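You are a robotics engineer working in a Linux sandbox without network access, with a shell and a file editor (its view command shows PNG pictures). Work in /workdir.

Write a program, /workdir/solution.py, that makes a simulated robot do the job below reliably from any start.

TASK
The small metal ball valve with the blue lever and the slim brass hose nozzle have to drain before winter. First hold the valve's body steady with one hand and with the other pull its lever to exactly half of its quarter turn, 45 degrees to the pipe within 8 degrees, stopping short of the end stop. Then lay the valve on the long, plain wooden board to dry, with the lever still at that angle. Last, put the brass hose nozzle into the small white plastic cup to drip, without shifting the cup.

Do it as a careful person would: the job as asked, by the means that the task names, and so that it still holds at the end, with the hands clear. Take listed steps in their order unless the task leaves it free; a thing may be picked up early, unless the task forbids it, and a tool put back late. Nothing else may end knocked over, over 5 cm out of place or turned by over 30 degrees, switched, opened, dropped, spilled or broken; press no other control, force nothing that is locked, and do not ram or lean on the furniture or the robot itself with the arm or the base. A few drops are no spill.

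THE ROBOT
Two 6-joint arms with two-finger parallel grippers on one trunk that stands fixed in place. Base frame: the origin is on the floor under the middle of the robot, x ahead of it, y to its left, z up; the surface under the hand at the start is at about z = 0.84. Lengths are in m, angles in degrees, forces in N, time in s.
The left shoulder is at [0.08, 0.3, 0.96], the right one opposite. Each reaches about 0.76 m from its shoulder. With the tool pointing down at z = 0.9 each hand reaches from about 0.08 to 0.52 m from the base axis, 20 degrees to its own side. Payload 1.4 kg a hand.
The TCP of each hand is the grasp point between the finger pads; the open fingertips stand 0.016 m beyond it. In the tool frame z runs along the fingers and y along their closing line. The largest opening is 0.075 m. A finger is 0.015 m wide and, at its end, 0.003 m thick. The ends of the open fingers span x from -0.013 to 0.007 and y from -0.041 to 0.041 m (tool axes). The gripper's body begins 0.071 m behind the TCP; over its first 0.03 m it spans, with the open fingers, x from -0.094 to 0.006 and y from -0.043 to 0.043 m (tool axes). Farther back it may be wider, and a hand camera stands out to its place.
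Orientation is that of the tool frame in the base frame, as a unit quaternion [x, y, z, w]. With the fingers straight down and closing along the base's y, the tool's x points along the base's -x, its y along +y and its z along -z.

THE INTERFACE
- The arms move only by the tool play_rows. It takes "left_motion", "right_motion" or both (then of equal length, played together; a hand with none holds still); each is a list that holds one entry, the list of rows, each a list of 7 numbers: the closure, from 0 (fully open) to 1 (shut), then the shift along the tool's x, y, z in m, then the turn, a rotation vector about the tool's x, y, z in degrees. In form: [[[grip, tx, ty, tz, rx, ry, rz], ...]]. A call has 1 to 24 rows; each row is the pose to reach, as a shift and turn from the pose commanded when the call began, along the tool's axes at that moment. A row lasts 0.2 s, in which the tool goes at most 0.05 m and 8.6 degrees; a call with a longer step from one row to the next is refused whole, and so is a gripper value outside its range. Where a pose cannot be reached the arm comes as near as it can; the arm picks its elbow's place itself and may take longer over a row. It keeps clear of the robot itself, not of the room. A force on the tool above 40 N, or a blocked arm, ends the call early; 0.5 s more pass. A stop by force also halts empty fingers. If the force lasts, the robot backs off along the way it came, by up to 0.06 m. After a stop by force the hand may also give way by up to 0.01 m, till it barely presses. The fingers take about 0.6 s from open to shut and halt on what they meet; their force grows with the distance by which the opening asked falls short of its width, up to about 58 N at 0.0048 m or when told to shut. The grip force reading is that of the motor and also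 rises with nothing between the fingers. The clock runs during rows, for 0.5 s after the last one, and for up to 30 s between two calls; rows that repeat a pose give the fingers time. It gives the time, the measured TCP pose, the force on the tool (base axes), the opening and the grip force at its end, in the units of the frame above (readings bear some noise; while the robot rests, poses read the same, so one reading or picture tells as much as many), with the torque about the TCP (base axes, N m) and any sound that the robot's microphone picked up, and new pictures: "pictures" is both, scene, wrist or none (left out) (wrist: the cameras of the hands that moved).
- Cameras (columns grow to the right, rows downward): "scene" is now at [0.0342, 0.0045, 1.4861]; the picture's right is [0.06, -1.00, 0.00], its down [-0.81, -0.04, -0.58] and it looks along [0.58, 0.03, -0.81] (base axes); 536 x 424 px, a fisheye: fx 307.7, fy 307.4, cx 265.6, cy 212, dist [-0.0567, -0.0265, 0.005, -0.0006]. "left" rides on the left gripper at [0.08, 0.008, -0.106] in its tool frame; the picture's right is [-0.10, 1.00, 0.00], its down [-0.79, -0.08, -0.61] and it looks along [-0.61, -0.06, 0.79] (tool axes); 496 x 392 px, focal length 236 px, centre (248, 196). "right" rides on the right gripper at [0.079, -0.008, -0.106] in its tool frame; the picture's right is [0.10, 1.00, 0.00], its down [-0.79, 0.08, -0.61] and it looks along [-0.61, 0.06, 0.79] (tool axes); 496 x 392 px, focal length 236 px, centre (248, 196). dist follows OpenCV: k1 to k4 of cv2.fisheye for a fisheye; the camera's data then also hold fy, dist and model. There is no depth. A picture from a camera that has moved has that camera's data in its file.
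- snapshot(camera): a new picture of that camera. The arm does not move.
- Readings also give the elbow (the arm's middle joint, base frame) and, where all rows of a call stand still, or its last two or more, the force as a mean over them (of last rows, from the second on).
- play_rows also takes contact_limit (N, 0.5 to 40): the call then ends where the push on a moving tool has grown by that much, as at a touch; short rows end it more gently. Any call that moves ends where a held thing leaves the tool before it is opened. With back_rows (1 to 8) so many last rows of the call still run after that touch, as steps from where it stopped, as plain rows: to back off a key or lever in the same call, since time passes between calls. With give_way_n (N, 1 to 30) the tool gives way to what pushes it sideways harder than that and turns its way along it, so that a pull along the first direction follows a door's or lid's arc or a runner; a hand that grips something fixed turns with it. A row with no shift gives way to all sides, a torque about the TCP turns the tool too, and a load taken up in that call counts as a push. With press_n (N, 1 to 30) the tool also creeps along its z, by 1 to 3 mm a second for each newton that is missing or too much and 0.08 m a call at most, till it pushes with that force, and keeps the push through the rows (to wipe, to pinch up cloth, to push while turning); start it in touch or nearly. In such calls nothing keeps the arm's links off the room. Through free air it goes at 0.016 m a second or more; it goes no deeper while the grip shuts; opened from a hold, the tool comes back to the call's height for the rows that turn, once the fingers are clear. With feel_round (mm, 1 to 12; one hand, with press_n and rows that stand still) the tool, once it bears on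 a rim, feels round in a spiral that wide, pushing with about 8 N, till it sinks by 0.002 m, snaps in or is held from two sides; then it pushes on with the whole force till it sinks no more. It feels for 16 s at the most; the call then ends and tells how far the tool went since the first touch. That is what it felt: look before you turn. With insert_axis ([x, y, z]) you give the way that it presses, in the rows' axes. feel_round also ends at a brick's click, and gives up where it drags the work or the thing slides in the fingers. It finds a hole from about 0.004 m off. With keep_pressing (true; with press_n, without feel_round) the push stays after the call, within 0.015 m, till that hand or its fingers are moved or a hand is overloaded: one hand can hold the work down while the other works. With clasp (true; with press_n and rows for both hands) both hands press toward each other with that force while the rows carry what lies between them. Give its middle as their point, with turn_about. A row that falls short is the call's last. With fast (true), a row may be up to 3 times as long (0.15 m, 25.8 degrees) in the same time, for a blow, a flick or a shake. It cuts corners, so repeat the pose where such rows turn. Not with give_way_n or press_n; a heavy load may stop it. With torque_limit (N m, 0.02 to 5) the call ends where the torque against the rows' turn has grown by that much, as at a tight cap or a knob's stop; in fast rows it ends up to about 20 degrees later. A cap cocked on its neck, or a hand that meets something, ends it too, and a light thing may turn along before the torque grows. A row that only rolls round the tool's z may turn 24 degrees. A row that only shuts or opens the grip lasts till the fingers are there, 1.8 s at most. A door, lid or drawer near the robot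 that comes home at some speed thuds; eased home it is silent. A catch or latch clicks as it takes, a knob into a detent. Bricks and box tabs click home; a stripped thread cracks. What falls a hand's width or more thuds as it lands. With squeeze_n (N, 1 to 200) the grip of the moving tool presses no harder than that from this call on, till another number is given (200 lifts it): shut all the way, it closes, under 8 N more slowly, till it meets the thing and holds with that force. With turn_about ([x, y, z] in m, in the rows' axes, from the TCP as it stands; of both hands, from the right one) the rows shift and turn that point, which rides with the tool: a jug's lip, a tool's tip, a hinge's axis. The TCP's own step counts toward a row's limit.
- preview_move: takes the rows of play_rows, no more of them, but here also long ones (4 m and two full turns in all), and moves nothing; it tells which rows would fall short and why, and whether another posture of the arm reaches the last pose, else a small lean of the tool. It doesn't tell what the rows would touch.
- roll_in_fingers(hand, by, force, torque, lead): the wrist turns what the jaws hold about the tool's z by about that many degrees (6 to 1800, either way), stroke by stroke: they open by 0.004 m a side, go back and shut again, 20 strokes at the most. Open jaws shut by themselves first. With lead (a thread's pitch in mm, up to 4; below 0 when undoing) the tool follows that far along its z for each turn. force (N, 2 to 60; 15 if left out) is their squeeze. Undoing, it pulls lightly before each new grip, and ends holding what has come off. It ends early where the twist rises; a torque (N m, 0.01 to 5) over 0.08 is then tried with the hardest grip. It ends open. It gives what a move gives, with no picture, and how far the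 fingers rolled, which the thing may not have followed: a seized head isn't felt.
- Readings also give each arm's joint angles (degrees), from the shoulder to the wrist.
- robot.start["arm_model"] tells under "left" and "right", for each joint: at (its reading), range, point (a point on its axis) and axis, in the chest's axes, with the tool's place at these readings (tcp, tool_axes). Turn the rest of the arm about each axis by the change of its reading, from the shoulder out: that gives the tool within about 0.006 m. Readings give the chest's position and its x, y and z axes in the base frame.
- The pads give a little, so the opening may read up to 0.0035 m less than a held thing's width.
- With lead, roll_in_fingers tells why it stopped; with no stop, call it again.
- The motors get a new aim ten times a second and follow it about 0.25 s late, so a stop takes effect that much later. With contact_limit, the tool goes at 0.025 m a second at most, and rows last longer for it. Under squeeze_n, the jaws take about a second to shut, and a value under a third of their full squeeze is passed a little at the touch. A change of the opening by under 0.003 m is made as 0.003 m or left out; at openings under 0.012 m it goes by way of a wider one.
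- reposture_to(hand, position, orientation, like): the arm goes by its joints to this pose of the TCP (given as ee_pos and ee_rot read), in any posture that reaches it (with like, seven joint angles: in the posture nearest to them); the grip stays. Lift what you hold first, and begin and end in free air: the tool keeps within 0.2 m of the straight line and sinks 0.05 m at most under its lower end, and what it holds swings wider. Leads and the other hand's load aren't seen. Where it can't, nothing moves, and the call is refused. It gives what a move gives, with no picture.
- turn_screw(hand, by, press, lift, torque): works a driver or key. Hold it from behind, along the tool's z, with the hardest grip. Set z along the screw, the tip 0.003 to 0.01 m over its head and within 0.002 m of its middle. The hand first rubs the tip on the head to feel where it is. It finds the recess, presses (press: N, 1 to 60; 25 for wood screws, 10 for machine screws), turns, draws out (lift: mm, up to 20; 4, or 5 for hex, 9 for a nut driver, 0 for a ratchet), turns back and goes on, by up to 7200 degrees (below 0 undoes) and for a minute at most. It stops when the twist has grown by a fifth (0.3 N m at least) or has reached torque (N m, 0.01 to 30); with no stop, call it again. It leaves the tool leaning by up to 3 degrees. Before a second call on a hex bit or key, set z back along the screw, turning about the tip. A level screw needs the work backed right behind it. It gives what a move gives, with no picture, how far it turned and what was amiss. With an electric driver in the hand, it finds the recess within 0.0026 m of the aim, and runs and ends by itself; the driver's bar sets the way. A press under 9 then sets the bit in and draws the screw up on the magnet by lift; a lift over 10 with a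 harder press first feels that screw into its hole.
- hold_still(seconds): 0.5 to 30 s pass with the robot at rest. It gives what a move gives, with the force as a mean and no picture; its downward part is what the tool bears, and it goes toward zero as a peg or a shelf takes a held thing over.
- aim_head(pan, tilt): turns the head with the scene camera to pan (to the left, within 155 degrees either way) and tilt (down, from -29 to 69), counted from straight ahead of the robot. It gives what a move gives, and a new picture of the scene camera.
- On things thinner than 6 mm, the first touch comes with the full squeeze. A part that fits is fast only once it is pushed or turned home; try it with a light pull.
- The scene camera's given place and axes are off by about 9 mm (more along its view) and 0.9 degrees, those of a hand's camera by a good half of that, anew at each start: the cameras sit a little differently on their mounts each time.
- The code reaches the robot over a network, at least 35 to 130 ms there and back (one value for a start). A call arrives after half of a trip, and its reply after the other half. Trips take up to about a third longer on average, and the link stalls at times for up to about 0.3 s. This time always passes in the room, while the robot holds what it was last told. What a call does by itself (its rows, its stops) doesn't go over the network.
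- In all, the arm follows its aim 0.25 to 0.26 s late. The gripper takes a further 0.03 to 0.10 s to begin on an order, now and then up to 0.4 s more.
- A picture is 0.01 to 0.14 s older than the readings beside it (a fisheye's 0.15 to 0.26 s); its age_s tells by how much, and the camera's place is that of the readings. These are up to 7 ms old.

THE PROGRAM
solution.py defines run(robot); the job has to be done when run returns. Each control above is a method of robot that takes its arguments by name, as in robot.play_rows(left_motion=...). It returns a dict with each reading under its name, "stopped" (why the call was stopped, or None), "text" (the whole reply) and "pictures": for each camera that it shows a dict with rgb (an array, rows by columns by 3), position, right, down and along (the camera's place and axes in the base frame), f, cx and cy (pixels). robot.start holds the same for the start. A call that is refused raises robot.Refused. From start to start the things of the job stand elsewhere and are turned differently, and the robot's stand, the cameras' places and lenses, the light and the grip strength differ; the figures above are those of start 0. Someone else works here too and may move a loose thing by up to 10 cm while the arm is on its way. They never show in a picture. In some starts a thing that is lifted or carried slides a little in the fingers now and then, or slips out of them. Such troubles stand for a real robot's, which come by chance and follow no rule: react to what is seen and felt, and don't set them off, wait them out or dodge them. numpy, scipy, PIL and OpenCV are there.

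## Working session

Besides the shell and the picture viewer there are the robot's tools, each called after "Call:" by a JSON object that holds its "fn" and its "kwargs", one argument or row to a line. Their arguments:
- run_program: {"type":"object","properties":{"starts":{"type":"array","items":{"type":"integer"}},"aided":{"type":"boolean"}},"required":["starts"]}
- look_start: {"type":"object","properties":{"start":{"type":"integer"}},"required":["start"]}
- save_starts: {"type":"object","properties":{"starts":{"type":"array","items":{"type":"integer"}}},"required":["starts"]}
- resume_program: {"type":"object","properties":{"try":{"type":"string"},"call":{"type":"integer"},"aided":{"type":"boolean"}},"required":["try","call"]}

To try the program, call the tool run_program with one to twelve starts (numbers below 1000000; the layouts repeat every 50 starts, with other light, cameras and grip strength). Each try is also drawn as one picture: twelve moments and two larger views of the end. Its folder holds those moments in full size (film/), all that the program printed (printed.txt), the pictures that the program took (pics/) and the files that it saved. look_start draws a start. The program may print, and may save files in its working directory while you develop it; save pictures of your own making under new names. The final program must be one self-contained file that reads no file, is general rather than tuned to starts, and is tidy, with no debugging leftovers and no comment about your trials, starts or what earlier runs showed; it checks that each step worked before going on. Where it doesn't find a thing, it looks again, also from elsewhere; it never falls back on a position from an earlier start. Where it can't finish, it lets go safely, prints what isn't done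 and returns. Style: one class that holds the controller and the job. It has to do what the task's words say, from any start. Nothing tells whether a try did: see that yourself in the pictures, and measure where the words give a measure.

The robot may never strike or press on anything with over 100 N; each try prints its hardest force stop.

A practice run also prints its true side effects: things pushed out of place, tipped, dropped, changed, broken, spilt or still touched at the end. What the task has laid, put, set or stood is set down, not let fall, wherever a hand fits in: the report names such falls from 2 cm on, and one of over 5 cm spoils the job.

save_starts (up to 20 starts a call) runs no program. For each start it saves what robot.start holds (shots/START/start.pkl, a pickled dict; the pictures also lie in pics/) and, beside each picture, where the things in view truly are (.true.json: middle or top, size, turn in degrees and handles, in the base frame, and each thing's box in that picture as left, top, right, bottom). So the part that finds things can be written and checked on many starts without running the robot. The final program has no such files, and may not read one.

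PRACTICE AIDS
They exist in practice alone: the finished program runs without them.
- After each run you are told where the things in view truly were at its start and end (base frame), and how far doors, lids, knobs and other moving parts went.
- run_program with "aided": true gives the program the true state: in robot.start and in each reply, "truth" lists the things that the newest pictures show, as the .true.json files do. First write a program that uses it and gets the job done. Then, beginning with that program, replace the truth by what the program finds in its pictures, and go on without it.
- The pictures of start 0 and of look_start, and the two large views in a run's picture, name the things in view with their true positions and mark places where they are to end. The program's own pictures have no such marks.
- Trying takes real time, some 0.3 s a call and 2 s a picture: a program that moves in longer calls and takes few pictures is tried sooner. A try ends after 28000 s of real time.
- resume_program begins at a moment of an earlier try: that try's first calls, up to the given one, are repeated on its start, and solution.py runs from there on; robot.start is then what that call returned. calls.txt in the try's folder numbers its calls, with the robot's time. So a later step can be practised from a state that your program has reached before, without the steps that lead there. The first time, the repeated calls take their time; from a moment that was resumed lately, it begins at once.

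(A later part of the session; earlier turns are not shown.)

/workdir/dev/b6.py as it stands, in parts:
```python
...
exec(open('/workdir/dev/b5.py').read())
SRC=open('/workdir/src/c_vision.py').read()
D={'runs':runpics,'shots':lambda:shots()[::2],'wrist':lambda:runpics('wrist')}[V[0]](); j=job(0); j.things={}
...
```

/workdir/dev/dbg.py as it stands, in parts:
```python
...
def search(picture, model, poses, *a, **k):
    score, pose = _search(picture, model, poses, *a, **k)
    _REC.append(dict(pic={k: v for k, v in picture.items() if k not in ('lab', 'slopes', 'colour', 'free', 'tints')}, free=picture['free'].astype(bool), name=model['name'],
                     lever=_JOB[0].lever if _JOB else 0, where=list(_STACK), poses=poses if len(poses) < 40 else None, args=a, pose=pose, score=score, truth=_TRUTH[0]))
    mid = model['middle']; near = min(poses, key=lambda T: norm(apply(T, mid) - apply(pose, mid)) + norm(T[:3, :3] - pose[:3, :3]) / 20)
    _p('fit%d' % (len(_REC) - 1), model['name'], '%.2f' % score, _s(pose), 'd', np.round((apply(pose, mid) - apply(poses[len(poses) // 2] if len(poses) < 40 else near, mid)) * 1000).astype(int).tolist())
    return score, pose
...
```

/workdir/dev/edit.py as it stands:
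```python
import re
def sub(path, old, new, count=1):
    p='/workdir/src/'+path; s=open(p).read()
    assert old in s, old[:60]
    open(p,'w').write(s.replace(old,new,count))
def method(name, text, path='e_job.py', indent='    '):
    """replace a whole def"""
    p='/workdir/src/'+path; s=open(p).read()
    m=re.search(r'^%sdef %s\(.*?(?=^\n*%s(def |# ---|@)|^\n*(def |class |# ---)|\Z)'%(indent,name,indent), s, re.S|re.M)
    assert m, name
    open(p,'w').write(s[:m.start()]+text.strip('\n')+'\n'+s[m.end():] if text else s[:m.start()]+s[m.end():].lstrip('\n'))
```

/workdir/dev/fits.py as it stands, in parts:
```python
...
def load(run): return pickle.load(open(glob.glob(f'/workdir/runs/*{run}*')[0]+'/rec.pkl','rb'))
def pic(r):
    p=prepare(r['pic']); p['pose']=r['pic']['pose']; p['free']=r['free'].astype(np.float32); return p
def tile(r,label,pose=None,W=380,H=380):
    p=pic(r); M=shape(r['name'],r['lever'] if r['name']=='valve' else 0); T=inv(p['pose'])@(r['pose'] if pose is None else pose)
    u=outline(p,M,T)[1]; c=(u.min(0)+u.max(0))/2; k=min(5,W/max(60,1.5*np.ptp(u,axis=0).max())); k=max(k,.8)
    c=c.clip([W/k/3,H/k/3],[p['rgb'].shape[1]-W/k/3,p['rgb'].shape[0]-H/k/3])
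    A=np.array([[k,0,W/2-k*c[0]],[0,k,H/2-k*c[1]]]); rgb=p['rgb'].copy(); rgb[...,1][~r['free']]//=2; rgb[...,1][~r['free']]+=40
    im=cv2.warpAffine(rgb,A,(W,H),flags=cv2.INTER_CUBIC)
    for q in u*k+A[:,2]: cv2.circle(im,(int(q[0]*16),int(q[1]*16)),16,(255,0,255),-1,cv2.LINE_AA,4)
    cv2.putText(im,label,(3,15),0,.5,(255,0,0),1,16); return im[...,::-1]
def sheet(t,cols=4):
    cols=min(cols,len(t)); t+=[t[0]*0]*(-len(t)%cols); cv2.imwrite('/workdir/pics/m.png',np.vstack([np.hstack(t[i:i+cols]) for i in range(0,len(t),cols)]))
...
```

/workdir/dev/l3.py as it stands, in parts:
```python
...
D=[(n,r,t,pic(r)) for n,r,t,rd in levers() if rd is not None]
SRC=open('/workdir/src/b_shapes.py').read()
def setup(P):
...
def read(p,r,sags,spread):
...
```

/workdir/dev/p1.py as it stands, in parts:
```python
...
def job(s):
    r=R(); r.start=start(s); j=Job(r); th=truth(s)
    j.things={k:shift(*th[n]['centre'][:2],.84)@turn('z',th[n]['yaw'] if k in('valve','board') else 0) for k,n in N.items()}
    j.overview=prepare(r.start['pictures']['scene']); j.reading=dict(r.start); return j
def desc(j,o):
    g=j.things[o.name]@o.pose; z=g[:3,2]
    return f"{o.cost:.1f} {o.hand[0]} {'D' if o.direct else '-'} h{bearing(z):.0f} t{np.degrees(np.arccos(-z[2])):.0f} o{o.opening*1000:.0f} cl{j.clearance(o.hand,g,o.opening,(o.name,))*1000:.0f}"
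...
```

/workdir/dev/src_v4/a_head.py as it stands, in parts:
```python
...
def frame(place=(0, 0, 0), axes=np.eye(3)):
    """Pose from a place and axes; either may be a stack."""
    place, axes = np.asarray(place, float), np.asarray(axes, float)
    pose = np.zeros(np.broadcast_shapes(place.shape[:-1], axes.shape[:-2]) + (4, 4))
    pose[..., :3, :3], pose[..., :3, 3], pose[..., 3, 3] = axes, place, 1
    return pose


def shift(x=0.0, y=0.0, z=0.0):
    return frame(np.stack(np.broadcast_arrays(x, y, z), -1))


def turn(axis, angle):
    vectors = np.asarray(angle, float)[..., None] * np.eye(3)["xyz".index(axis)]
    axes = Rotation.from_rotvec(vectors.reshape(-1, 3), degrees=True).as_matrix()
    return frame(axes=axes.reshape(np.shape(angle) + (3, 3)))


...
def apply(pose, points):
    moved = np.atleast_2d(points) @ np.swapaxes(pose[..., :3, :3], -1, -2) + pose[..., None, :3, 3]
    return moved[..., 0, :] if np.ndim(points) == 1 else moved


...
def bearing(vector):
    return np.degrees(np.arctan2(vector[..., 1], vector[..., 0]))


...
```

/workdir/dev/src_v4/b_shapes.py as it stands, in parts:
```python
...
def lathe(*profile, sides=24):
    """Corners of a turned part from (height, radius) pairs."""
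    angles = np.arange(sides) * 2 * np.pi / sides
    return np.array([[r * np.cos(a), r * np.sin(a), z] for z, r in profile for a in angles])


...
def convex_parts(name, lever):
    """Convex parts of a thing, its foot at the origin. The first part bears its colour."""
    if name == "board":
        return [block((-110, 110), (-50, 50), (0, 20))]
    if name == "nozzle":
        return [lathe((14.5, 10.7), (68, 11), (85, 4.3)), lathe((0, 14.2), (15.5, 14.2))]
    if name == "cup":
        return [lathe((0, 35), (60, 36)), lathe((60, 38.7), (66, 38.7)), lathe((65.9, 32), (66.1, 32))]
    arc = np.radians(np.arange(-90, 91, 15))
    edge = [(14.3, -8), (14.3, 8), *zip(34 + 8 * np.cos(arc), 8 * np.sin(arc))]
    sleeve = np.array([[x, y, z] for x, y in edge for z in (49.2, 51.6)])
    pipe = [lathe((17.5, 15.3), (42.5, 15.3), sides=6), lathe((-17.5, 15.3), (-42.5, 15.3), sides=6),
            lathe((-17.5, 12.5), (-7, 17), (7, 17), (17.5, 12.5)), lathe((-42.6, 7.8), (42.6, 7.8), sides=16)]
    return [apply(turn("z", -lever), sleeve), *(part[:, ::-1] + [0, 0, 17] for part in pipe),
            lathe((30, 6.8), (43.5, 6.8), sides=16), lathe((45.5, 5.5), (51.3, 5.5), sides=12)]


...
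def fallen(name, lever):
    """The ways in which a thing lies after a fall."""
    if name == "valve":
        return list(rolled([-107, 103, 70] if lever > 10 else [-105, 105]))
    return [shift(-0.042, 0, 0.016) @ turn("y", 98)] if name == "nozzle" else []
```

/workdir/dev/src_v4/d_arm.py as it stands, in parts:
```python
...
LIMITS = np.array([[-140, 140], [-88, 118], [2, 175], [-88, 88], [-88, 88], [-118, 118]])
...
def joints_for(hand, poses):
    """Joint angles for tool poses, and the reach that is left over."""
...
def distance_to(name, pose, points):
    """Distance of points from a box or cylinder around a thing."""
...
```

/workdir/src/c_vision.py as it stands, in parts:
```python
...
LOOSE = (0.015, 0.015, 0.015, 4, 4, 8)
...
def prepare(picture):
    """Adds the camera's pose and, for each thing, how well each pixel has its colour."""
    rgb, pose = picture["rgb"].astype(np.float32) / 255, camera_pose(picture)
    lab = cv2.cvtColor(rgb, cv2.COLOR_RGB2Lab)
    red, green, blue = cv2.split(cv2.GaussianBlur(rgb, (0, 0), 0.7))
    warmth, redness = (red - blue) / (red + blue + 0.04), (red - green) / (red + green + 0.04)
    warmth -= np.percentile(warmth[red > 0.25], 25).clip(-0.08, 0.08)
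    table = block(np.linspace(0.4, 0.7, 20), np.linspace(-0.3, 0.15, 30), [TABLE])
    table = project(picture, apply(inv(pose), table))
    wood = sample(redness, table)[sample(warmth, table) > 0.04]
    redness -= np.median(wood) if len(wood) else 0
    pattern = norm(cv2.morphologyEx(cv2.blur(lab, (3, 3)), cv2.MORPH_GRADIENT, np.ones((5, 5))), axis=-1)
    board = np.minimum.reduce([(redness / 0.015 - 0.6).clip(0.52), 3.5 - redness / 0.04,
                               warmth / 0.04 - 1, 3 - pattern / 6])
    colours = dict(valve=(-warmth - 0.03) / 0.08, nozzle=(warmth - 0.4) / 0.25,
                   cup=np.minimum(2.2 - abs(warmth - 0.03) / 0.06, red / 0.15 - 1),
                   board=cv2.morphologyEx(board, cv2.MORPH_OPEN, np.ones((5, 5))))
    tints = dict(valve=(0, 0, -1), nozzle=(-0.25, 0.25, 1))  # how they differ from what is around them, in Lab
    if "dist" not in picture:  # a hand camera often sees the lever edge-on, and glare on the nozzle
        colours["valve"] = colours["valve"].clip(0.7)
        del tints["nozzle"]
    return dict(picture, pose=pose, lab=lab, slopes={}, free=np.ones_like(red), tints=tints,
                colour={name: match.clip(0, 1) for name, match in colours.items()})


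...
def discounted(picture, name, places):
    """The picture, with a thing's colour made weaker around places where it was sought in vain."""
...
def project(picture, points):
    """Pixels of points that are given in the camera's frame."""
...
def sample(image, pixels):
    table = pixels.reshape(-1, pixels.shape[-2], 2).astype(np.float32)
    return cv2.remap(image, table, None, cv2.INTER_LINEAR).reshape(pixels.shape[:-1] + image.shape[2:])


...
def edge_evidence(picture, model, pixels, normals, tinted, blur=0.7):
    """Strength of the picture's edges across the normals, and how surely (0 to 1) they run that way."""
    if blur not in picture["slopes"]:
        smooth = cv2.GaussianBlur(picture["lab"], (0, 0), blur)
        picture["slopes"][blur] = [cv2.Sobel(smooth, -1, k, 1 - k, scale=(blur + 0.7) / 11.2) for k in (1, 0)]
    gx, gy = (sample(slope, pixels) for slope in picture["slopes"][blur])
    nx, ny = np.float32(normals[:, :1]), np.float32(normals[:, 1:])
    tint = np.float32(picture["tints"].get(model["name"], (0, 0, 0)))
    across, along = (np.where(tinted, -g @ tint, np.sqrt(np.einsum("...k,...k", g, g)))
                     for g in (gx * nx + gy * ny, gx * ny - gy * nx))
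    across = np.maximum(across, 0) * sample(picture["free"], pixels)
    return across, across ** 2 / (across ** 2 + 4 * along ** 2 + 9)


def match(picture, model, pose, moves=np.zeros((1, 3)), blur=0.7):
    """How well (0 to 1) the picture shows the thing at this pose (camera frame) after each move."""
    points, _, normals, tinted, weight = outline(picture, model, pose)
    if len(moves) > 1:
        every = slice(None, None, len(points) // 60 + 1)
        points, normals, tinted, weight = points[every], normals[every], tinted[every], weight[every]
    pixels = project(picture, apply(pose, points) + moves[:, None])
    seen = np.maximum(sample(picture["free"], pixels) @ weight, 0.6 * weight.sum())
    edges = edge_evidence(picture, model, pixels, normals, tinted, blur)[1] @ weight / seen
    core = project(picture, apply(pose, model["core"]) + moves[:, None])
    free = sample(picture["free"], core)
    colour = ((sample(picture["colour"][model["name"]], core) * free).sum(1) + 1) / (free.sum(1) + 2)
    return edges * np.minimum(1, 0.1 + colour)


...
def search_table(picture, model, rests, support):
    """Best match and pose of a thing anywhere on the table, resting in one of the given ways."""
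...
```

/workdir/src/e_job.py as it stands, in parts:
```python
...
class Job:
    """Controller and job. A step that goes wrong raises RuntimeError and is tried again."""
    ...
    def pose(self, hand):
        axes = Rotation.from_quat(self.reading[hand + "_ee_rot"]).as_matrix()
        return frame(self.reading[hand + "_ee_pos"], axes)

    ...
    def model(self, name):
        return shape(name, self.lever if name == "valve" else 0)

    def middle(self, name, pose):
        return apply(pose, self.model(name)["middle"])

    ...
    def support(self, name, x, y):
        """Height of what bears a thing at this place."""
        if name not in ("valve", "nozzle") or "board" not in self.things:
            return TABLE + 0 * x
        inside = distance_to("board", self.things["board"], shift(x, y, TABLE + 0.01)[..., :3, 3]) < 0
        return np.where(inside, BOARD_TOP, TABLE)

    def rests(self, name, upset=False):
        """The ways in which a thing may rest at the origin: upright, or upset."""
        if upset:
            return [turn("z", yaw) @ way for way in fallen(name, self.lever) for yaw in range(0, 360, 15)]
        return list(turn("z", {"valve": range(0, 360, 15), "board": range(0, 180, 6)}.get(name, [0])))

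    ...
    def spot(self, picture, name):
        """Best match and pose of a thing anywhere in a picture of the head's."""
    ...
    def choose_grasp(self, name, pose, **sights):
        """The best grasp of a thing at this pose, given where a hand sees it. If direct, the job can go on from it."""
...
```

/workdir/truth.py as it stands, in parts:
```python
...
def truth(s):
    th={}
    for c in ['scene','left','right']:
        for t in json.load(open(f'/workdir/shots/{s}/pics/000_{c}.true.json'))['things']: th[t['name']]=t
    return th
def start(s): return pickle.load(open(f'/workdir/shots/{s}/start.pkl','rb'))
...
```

View /workdir/pics/m.png

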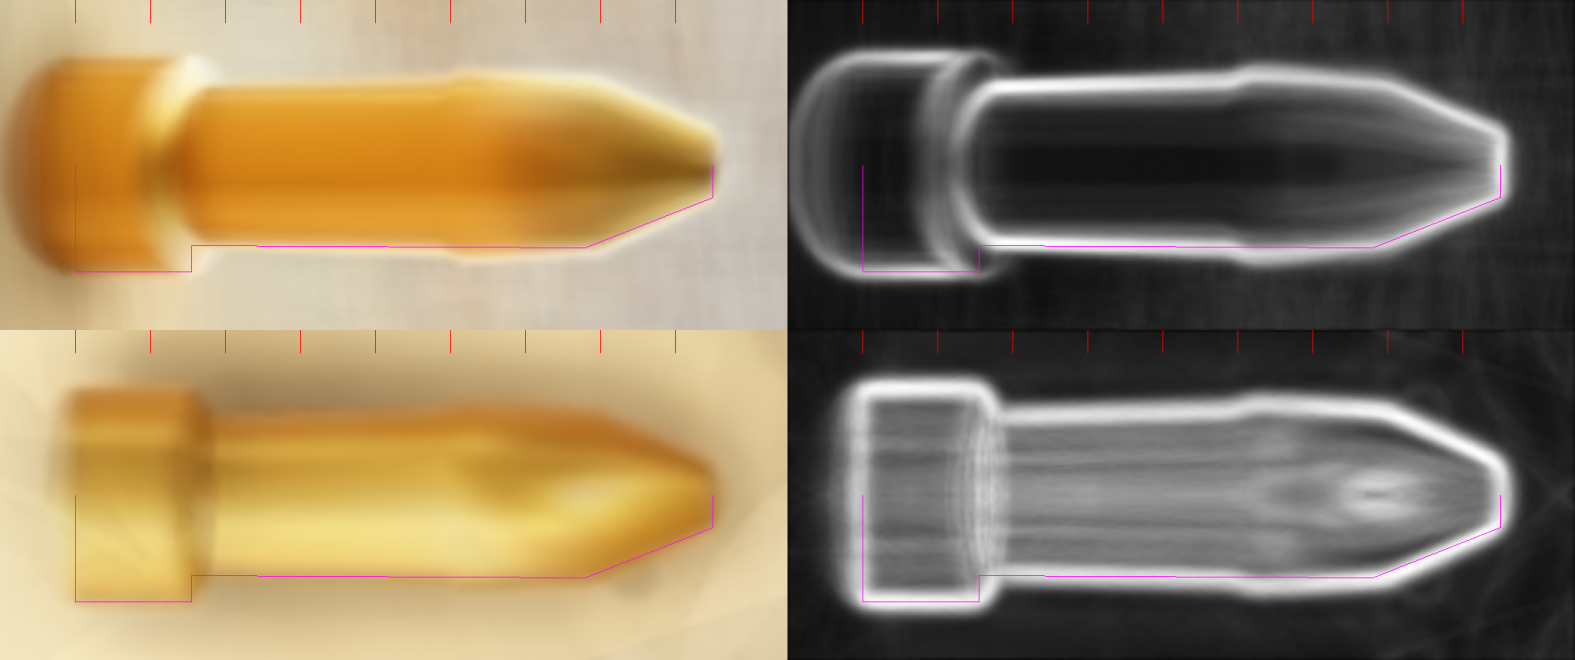

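```bash
cd /workdir && grep -h -A3 "TRUE hose\|take <nozzle" runs/032_*/log.txt runs/028*/log.txt runs/021*/log.txt | grep "hold\|grip l" | sort | uniq -c | sort -rn | head -8; grep -h "hold" runs/021*/log.txt runs/032_start21/log.txt | head; cat dev/h1.py | head -40; ls -la dev/*.py | awk '{print $9,$5,$8}' | tr '\n' ';'
```

```text
      7   grip l 0.04
      1   grip l 0.0399
      1   grip l 0.0359
      1   grip l 0.0167
      1     hold [7 2 59|-171 49 179] 0.0161
      1     hold [4 2 59|-157 61 -176] 0.0168
      1     hold [1 -1 64|107 59 176] 0.0161
      1     grip l 0.0298
      hold [3 -2 60|150 46 -180] 0.0178
      hold [0 1 66|131 51 -178] 0.0159
# held-valve pitch search, offline
import sys; sys.path.insert(0,'/workdir/dev')
from fits import *
import time
t=[]
for run,ids in (('019_start9',(9,14,19,28,30)),('019_start3',None),('016_start9',(8,17))):
    R=load(run)
    if ids is None: ids=[i for i,r in enumerate(R) if 'check_hold' in r['where'] and r['name']=='valve']
    for i in ids:
        r=R[i]; p=pic(r); T=p['tool']; H=inv(T)@r['poses'][1]; M=shape('valve',r['lever']); out=[]
        for a in (-10,0,10,20,30):
            g=[shift(z=z)@T@turn('y',-a)@H for z in (-.005,0,.005)]
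            s,P=search(p,M,g,.008,(.004,.004,.004,5,5,5),keep=3); out.append((s,a,P))
        pit=lambda P: np.degrees(np.arcsin(-P[2,0]))
        print(run,i,'prior %.0f'%pit(T@H),' '.join('%.2f:%.0f'%(s,pit(P)) for s,a,P in out), np.round(inv(inv(T)@max(out,key=lambda o:o[0])[2])[:3,3]*1000))
        t.append(tile(r,f'{i}',pose=max(out,key=lambda o:o[0])[2]))
sheet(t,5)
dev/b1.py 1048 22:27;dev/b2.py 421 22:27;dev/b3.py 954 22:29;dev/b4.py 1569 22:29;dev/b5.py 1019 02:16;dev/b6.py 1566 02:18;dev/c1.py 508 19:38;dev/c2.py 937 03:38;dev/c3.py 2435 03:40;dev/c4.py 722 03:40;dev/c5.py 590 20:47;dev/dbg.py 5320 06:30;dev/drop.py 909 06:04;dev/e1.py 1131 18:46;dev/e10.py 295 22:27;dev/e2.py 1717 18:53;dev/e3.py 1804 18:59;dev/e4.py 2501 19:03;dev/e5.py 1700 19:07;dev/e6.py 2461 19:16;dev/e7.py 1311 19:25;dev/e8.py 1107 19:36;dev/e9.py 1480 21:57;dev/edit.py 561 20:48;dev/ev.py 881 06:29;dev/f1.py 890 20:48;dev/f5.py 1065 04:26;dev/f6.py 736 04:27;dev/fits.py 1485 20:04;dev/full.py 811 21:55;dev/h1.py 924 20:47;dev/j1.py 820 21:59;dev/j2.py 1410 22:00;dev/k1.py 1599 04:25;dev/k2.py 1693 04:26;dev/keep.py 69441 04:06;dev/l1.py 1198 02:42;dev/l2.py 1213 02:42;dev/l3.py 1512 02:43;dev/lay.py 1386 19:15;dev/lib0.py 6248 19:25;dev/mont.py 702 18:47;dev/n1.py 778 04:27;dev/n10.py 1503 06:41;dev/n2.py 839 04:27;dev/n3.py 981 04:28;dev/n4.py 748 04:28;dev/n5.py 1279 06:30;dev/n6.py 889 06:29;dev/n7.py 1312 06:30;dev/n8.py 3709 06:38;dev/n9.py 335 06:38;dev/only_nozzle.py 110 06:04;dev/only_valve.py 69 06:04;dev/p1.py 1997 00:24;dev/r1.py 912 03:37;dev/s1.py 1369 22:12;dev/s2.py 1026 22:26;dev/sum.py 1701 02:15;dev/t1.py 935 18:45;dev/t2.py 1524 18:51;dev/t3.py 908 18:58;dev/t4.py 1759 18:58;dev/t5.py 1992 18:58;dev/v1.py 1085 19:45;dev/v2.py 913 19:48;dev/v3.py 733 19:53;dev/vis0.py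 6065 18:53;grep: runs/021*/log.txt: No such file or directory
grep: runs/021*/log.txt: No such file or directory
```

```bash
cd /workdir && cat > dev/hs.py <<'EOF'
# python3 dev/hs.py name -> head search over the saved starts
import sys; sys.path.insert(0,'/workdir')
from truth import *
from multiprocessing import Pool
src=sys.argv[2] if len(sys.argv)>2 else 'src'
for f in ('a_head','b_shapes','c_vision','d_arm','e_job'): exec(open(f'/workdir/{src}/{f}.py').read())
cv2.setNumThreads(1)
N={'valve':'ball valve','nozzle':'hose nozzle','cup':'mixing cup','board':'oak shelf board'}; name=sys.argv[1]
def one(s):
    j=Job.__new__(Job); j.lever=0; j.things={}; p=prepare(start(s)['pictures']['scene']); c=np.array(truth(s)[N[name]]['centre'])
    sc,g=search_table(p,j.model(name),j.rests(name),j.support); e=norm((j.middle(name,g)-c)[:2])
    q=discounted(p,name,[c]*6); sc2,g2=search_table(q,j.model(name),j.rests(name),j.support)
    return sc,e*1000,sc2
if __name__=='__main__':
    with Pool(2) as pool: a=np.array(pool.map(one,range(100)))
    print('score',np.percentile(a[:,0],[0,3,10,50]).round(2),'err',np.percentile(a[:,1],[50,90,100]).round(),'rival',np.percentile(a[:,2],[50,90,100]).round(2),'wrong',np.flatnonzero(a[:,1]>40))
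EOF
rm -rf /tmp/srcold; cp -r src /tmp/srcold
cat > /tmp/ed3.py <<'EOF'
import sys; sys.path.insert(0,'/workdir/dev')
from edit import *
sub('b_shapes.py','''[lathe((14.5, 10.7), (68, 11), (85, 4.3)), lathe((0, 14.2), (15.5, 14.2))]''','''[lathe((15, 10.1), (56, 11.6), (70, 10.9), (85, 4.3)), lathe((0, 14.2), (16, 14.2))]''')
sub('c_vision.py','''    tints = dict(valve=(0, 0, -1), nozzle=(-0.25, 0.25, 1))  # how they differ from what is around them, in Lab
    if "dist" not in picture:  # a hand camera often sees the lever edge-on, and glare on the nozzle
        colours["valve"] = colours["valve"].clip(0.7)
        del tints["nozzle"]
    return dict(picture, pose=pose, lab=lab, slopes={}, free=np.ones_like(red), tints=tints,
                colour={name: match.clip(0, 1) for name, match in colours.items()})
''','''    colours = {name: match.clip(0, 1) for name, match in colours.items()}
    tints = dict(valve=(0, 0, -1), nozzle=(-0.25, 0.25, 1))  # how they differ from what is around them, in Lab
    brass = colours["nozzle"]
    if "dist" not in picture:  # a hand camera often sees the lever edge-on, and glare all over the nozzle
        colours.update(valve=colours["valve"].clip(0.7), nozzle=ndimage.maximum_filter(cv2.blur(brass, (3, 3)), 21))
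        del tints["nozzle"]
    return dict(picture, pose=pose, lab=lab, slopes={}, free=np.ones_like(red), tints=tints, colour=colours, brass=brass)
''')
sub('c_vision.py','''    across, along = (np.where(tinted, -g @ tint, np.sqrt(np.einsum("...k,...k", g, g)))
''','''    stress = np.float32((0.2, 2.25, 2.25) if model["name"] == "nozzle" else (1, 1, 1))  # hue tells brass best
    across, along = (np.where(tinted, -g @ tint, np.sqrt(g ** 2 @ stress))
''')
sub('c_vision.py','''    core = project(picture, apply(pose, model["core"]) + moves[:, None])
''','''    if model["name"] == "nozzle":  # no brass should stick out of its outline
        edges *= (1 - 2 * sample(picture["brass"], pixels + (4 + 2 * blur) * normals) @ weight / seen).clip(0.1)
    core = project(picture, apply(pose, model["core"]) + moves[:, None])
''')
EOF
python3 /tmp/ed3.py; sed -i "s/not in ('lab', 'slopes', 'colour', 'free', 'tints')/not in ('lab', 'slopes', 'colour', 'free', 'tints', 'brass')/" dev/dbg.py
export OMP_NUM_THREADS=1 OPENBLAS_NUM_THREADS=1; ln -sfn /tmp/srcold srcold; python3 dev/hs.py nozzle srcold; rm srcold; python3 dev/hs.py nozzle;  python3 dev/n7.py standing; python3 dev/n7.py lying 28
```

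```text
score [0.35 0.41 0.51 0.68] err [14. 32. 45.] rival [0.13 0.18 0.24] wrong [37]
score [0.32 0.38 0.5  0.69] err [14. 29. 47.] rival [0.13 0.17 0.24] wrong [37]
123 ok 120 score [0.58 0.62 0.67] depth [-3. -1.  2.  6. 12.] across [ 6. 14.]
92 ok 88 score [0.45 0.54 0.61] depth [-11.  -7.  -3.   1.  35.] across [ 7. 16.]
```

View /workdir/pics/m.png

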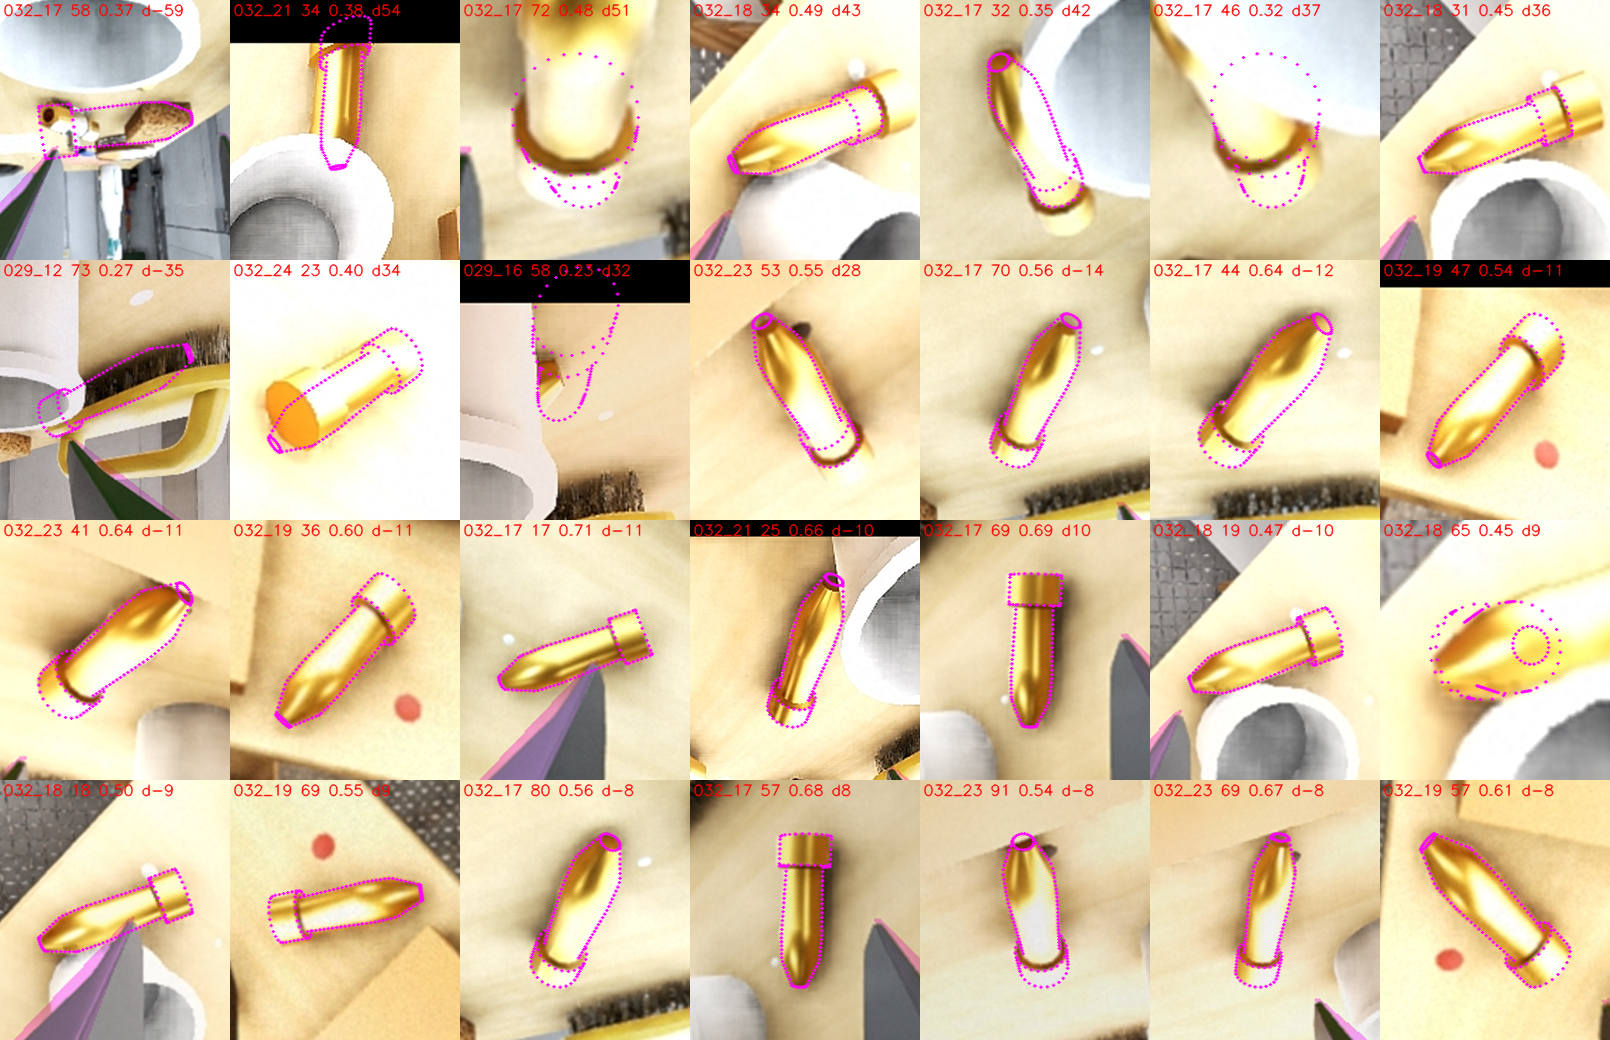

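```bash
cd /workdir && cat > /tmp/ed4.py <<'EOF'
import sys; sys.path.insert(0,'/workdir/dev')
from edit import *
method('fit','''
    def fit(self, picture, name, guesses, reach, spread=LOOSE):
        """Best match and pose of a thing near a guess, or near any of several."""
        guesses = np.reshape(guesses, (-1, 4, 4))
        ray = self.middle(name, guesses[0]) - picture["pose"][:3, 3]
        depth = min(0.7 * reach, 0.025) / norm(ray)
        depths = np.linspace(-depth, depth, 2 * int(10 * depth) + 3)[:, None] * ray
        guesses = (frame(depths)[:, None] @ guesses).reshape(-1, 4, 4)
        return search(picture, self.model(name), guesses, reach, spread, min(5 + len(guesses) // 5, 20), ray)
''')
method('seek','''
    def seek(self, picture, name, place, reach):
        """Best match and pose of a thing that rests in any way near a place."""
        x, y = place[:2]
        places = shift(x, y, self.support(name, x, y) + np.array([-0.014, 0, 0.014]))
        rests = places[:, None] @ (self.rests(name) + self.rests(name, upset=True))
        return search(picture, self.model(name), rests.reshape(-1, 4, 4), reach, (0.01, 0.01, 0.008, 4, 4, 8), 20)
''')
EOF
python3 /tmp/ed4.py; export OMP_NUM_THREADS=1 OPENBLAS_NUM_THREADS=1; python3 dev/n7.py standing; python3 dev/n7.py lying
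cat > dev/c6.py <<'EOF'
# head search for dropped things, false close matches
exec(open('/workdir/dev/fits.py').read().split("if __name__")[0])
for f in ('d_arm','e_job'): exec(open(f'/workdir/src/{f}.py').read())
import re
t=[]; j=Job.__new__(Job); j.lever=0; j.false_leads=dict(nozzle=[],valve=[])
for run in sys.argv[2:]:
    name=sys.argv[1]; R=load(run); L=open(glob.glob(f'/workdir/runs/*{run}*')[0]+'/log.txt').read().split('\n'); drops=[i for i,l in enumerate(L) if 'DROP' in l]
    for d in drops:
        idx=next((int(m[1]) for l in L[d:] for m in [re.match(r'\s*fit(\d+) '+name,l)] if m and 'dist' in R[int(m[1])]['pic']),None)
        if idx is None: continue
        tr=[l.strip() for l in L[d:d+12] if 'TRUE' in l and name+' (' in l][-1:]
        j.things={}; j.first_overview=pic(R[0]); j.overview=pic(R[idx]); s,p=j.spot(j.overview,name)
        print(run,idx,round(s,2),(j.middle(name,p)*1000).round(),round(bearing(p[:3,2])),tr)
        t.append(tile(dict(R[idx],name=name,lever=0),'%s %d %.2f'%(run,idx,s),p,300,300))
sheet(t,5)
EOF
python3 dev/c6.py nozzle 032_start17 032_start18 032_start19 032_start21 032_start23 032_start24; python3 - <<'EOF'
exec(open('/workdir/dev/fits.py').read().split("if __name__")[0])
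for f in ('d_arm','e_job'): exec(open(f'/workdir/src/{f}.py').read())
j=Job.__new__(Job); j.lever=0; j.things={}
R=load('032_start18'); r=R[20]
for pl in ((.72,-.3),(.74,-.15),(.65,-.4),(.6,-.3)): print(j.seek(pic(r),'nozzle',np.array(pl),0.065)[0])
r=load('032_start17')[19]
for pl in ((.74,.1),(.58,-.08),(.5,.1)): print(j.seek(pic(r),'nozzle',np.array(pl),0.065)[0])
EOF
```

```text
123 ok 120 score [0.57 0.62 0.67] depth [-3. -1.  2.  6. 12.] across [ 6. 15.]
92 ok 87 score [0.42 0.54 0.6 ] depth [-12.  -7.  -3.   1.   9.] across [ 7. 15.]
032_start17 13 0.41 [615.  86. 850.] 137 ['TRUE hose nozzle ([0.603, 0.09, 0.85], 140.0, 98)']
032_start17 87 0.32 [556. 100. 850.] 160 ['TRUE hose nozzle ([0.53, 0.101, 0.85], -115.0, 98)']
032_start18 13 0.14 [732. -15. 882.] 112 ['TRUE hose nozzle ([0.612, 0.151, 0.85], -124.0, 98)']
032_start19 22 0.23 [348. -74. 850.] -21 ['TRUE hose nozzle ([0.384, -0.054, 0.85], -115.0, 98)']
032_start21 13 0.67 [631.  85. 882.] 21 ['TRUE hose nozzle ([0.628, 0.083, 0.883], -5.0, 0)']
032_start21 21 0.46 [616. 149. 850.] -58 ['TRUE hose nozzle ([0.608, 0.152, 0.85], 20.0, 98)']
032_start23 13 0.71 [613. -16. 883.] -152 ['TRUE hose nozzle ([0.606, -0.014, 0.883], 9.0, 0)']
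032_start23 21 0.29 [523.  52. 850.] 151 ['TRUE hose nozzle ([0.531, 0.05, 0.85], 70.0, 98)']
032_start24 15 0.27 [ 644. -119.  850.] 148 ['TRUE hose nozzle ([0.647, -0.128, 0.85], 51.0, 98)']
0.3724955628794592
0.398472814888006
0.35757278397839853
0.2652514792254427
0.3448673287118122
0.18871391922033268
0.1896651866968506
```

View /workdir/pics/m.png

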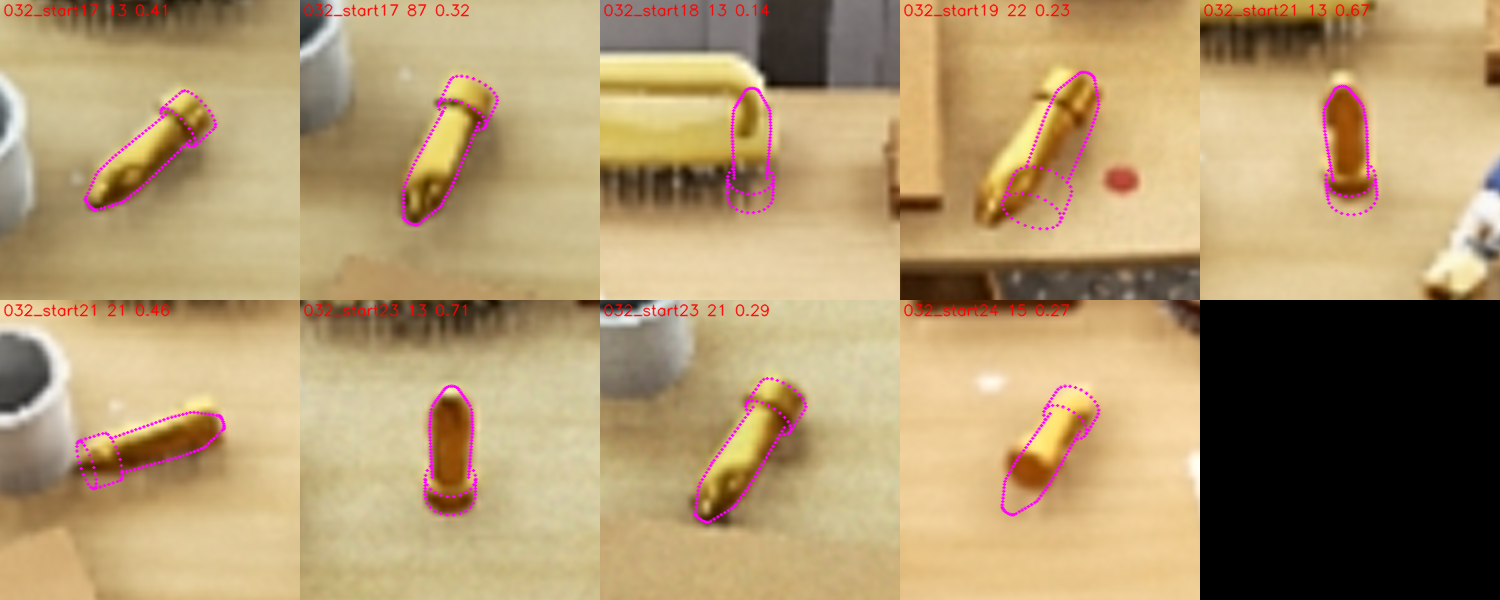

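```bash
cd /workdir && cat > dev/g1.py <<'EOF'
# graspability of lying nozzles, offline
import sys,time; sys.path.insert(0,'/workdir'); sys.path.insert(0,'/workdir/dev')
from multiprocessing import Pool
exec(open('/workdir/dev/p1.py').read().split("if __name__")[0])
def lying(j,x,y,b):
    P=turn('z',b)@fallen('nozzle',0)[0]; m=j.middle('nozzle',P); return shift(x-m[0],y-m[1],.84)@P
def case(k):
    real=[(17,.603,.09,143),(18,.612,.151,130),(19,.384,-.054,155),(21,.608,.152,106),(23,.531,.05,150),(24,.647,-.128,-30),(12,.668,.116,75),(9,.633,-.006,-70),(17,.53,.101,160)]
    if k<len(real): s,x,y,b=real[k]; j=job(s); P=lying(j,x,y,b)
    else:
        s=k%50; j=job(s); rng=np.random.default_rng(k); n=j.things['nozzle'][:2,3]; c=j.things['cup'][:2,3]
        for _ in range(999):
            x,y=n+rng.normal([-.03,0],[.04,.05])+(c-n)*rng.uniform(0,.5); b=rng.uniform(0,360); P=lying(j,x,y,b)
            ax=apply(P,np.c_[np.zeros((9,2)),np.linspace(0,.085,9)]); r=np.linspace(.014,.005,9)
            gap=min((np.hypot(*(ax[:,:2]-c).T)-.035-r).min(),(distance_to('board',j.things['board'],ax)-r).min())
            if gap>-.001 and x<.70 and (k%3 or gap<.003): break
    j.things['valve']=j.things['board']@shift(z=.02); j.things['nozzle']=P; return j,s,x,y,b
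def one(k):
    j,s,x,y,b=case(k); t=time.time(); o=j.choose_grasp('nozzle',j.things['nozzle']); g=j.things['nozzle']@o.pose
    a,sp=joints_for(o.hand,g); room=np.minimum(a-LIMITS[:,0],LIMITS[:,1]-a).min()
    return o.cost,f'{k} s{s} {x:.2f} {y:.2f} b{b:.0f} R{min(np.hypot(x-.06,y-.3),np.hypot(x-.06,y+.3)):.2f} cup{1000*np.hypot(x-j.things["cup"][0,3],y-j.things["cup"][1,3]):.0f} :: '+desc(j,o)+f' z{o.pose[2,3]*1000:.0f} bank{np.degrees(np.arcsin(g[2,1])):.0f} spare{sp*1000:.0f} room{room:.0f} {time.time()-t:.1f}s'
if __name__=='__main__':
    with Pool(2) as p: out=p.map(one,range(99))
    c=np.array([o[0] for o in out]); print([(t,(c<t).sum()) for t in (3,4,5,6,8,12,30)])
    for o in out[:9]: print(o[1])
    print()
    for o in sorted(out[9:],key=lambda o:-o[0])[:int(sys.argv[1])]: print(o[1])
EOF
python3 - <<'EOF'
import sys; sys.path.insert(0,'/workdir/dev')
from edit import *
sub('c_vision.py','''        colours.update(valve=colours["valve"].clip(0.7), nozzle=ndimage.maximum_filter(cv2.blur(brass, (3, 3)), 21))
''','''        colours["valve"] = colours["valve"].clip(0.7)
        colours["nozzle"] = ndimage.maximum_filter(cv2.blur(brass, (3, 3)), 21).clip(0, 0.78)
''')
EOF
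export OMP_NUM_THREADS=1 OPENBLAS_NUM_THREADS=1; python3 dev/g1.py 0
```

```text
[(3, np.int64(4)), (4, np.int64(34)), (5, np.int64(44)), (6, np.int64(63)), (8, np.int64(68)), (12, np.int64(76)), (30, np.int64(92))]
0 s17 0.60 0.09 b143 R0.58 cup101 :: 4.6 l - h-37 t35 o75 cl5 z39 bank0 spare34 room52 0.1s
1 s18 0.61 0.15 b130 R0.57 cup51 :: 19.4 l D h-80 t35 o75 cl-9 z59 bank0 spare21 room15 0.0s
2 s19 0.38 -0.05 b155 R0.41 cup262 :: 3.9 r - h-24 tnan o52 cl11 z39 bank-0 spare83 room27 0.1s
3 s21 0.61 0.15 b106 R0.57 cup74 :: 12.0 l - h-54 t30 o75 cl-3 z39 bank-0 spare13 room33 0.0s
4 s23 0.53 0.05 b150 R0.53 cup104 :: 3.8 l - h-40 t25 o75 cl13 z39 bank-0 spare41 room43 0.1s
5 s24 0.65 -0.13 b-30 R0.61 cup313 :: 4.0 r - h-20 t45 o75 cl16 z39 bank-0 spare26 room48 0.0s
6 s12 0.67 0.12 b75 R0.64 cup69 :: 46.8 l - h-65 t50 o75 cl-8 z39 bank0 spare-6 room12 0.0s
7 s9 0.63 -0.01 b-70 R0.64 cup179 :: 5.7 l - h-50 t50 o75 cl4 z39 bank0 spare25 room48 0.0s
8 s17 0.53 0.10 b160 R0.51 cup99 :: 3.9 l - h-20 t20 o52 cl19 z39 bank-0 spare43 room39 0.0s
<string>:12: RuntimeWarning: invalid value encountered in arccos
```

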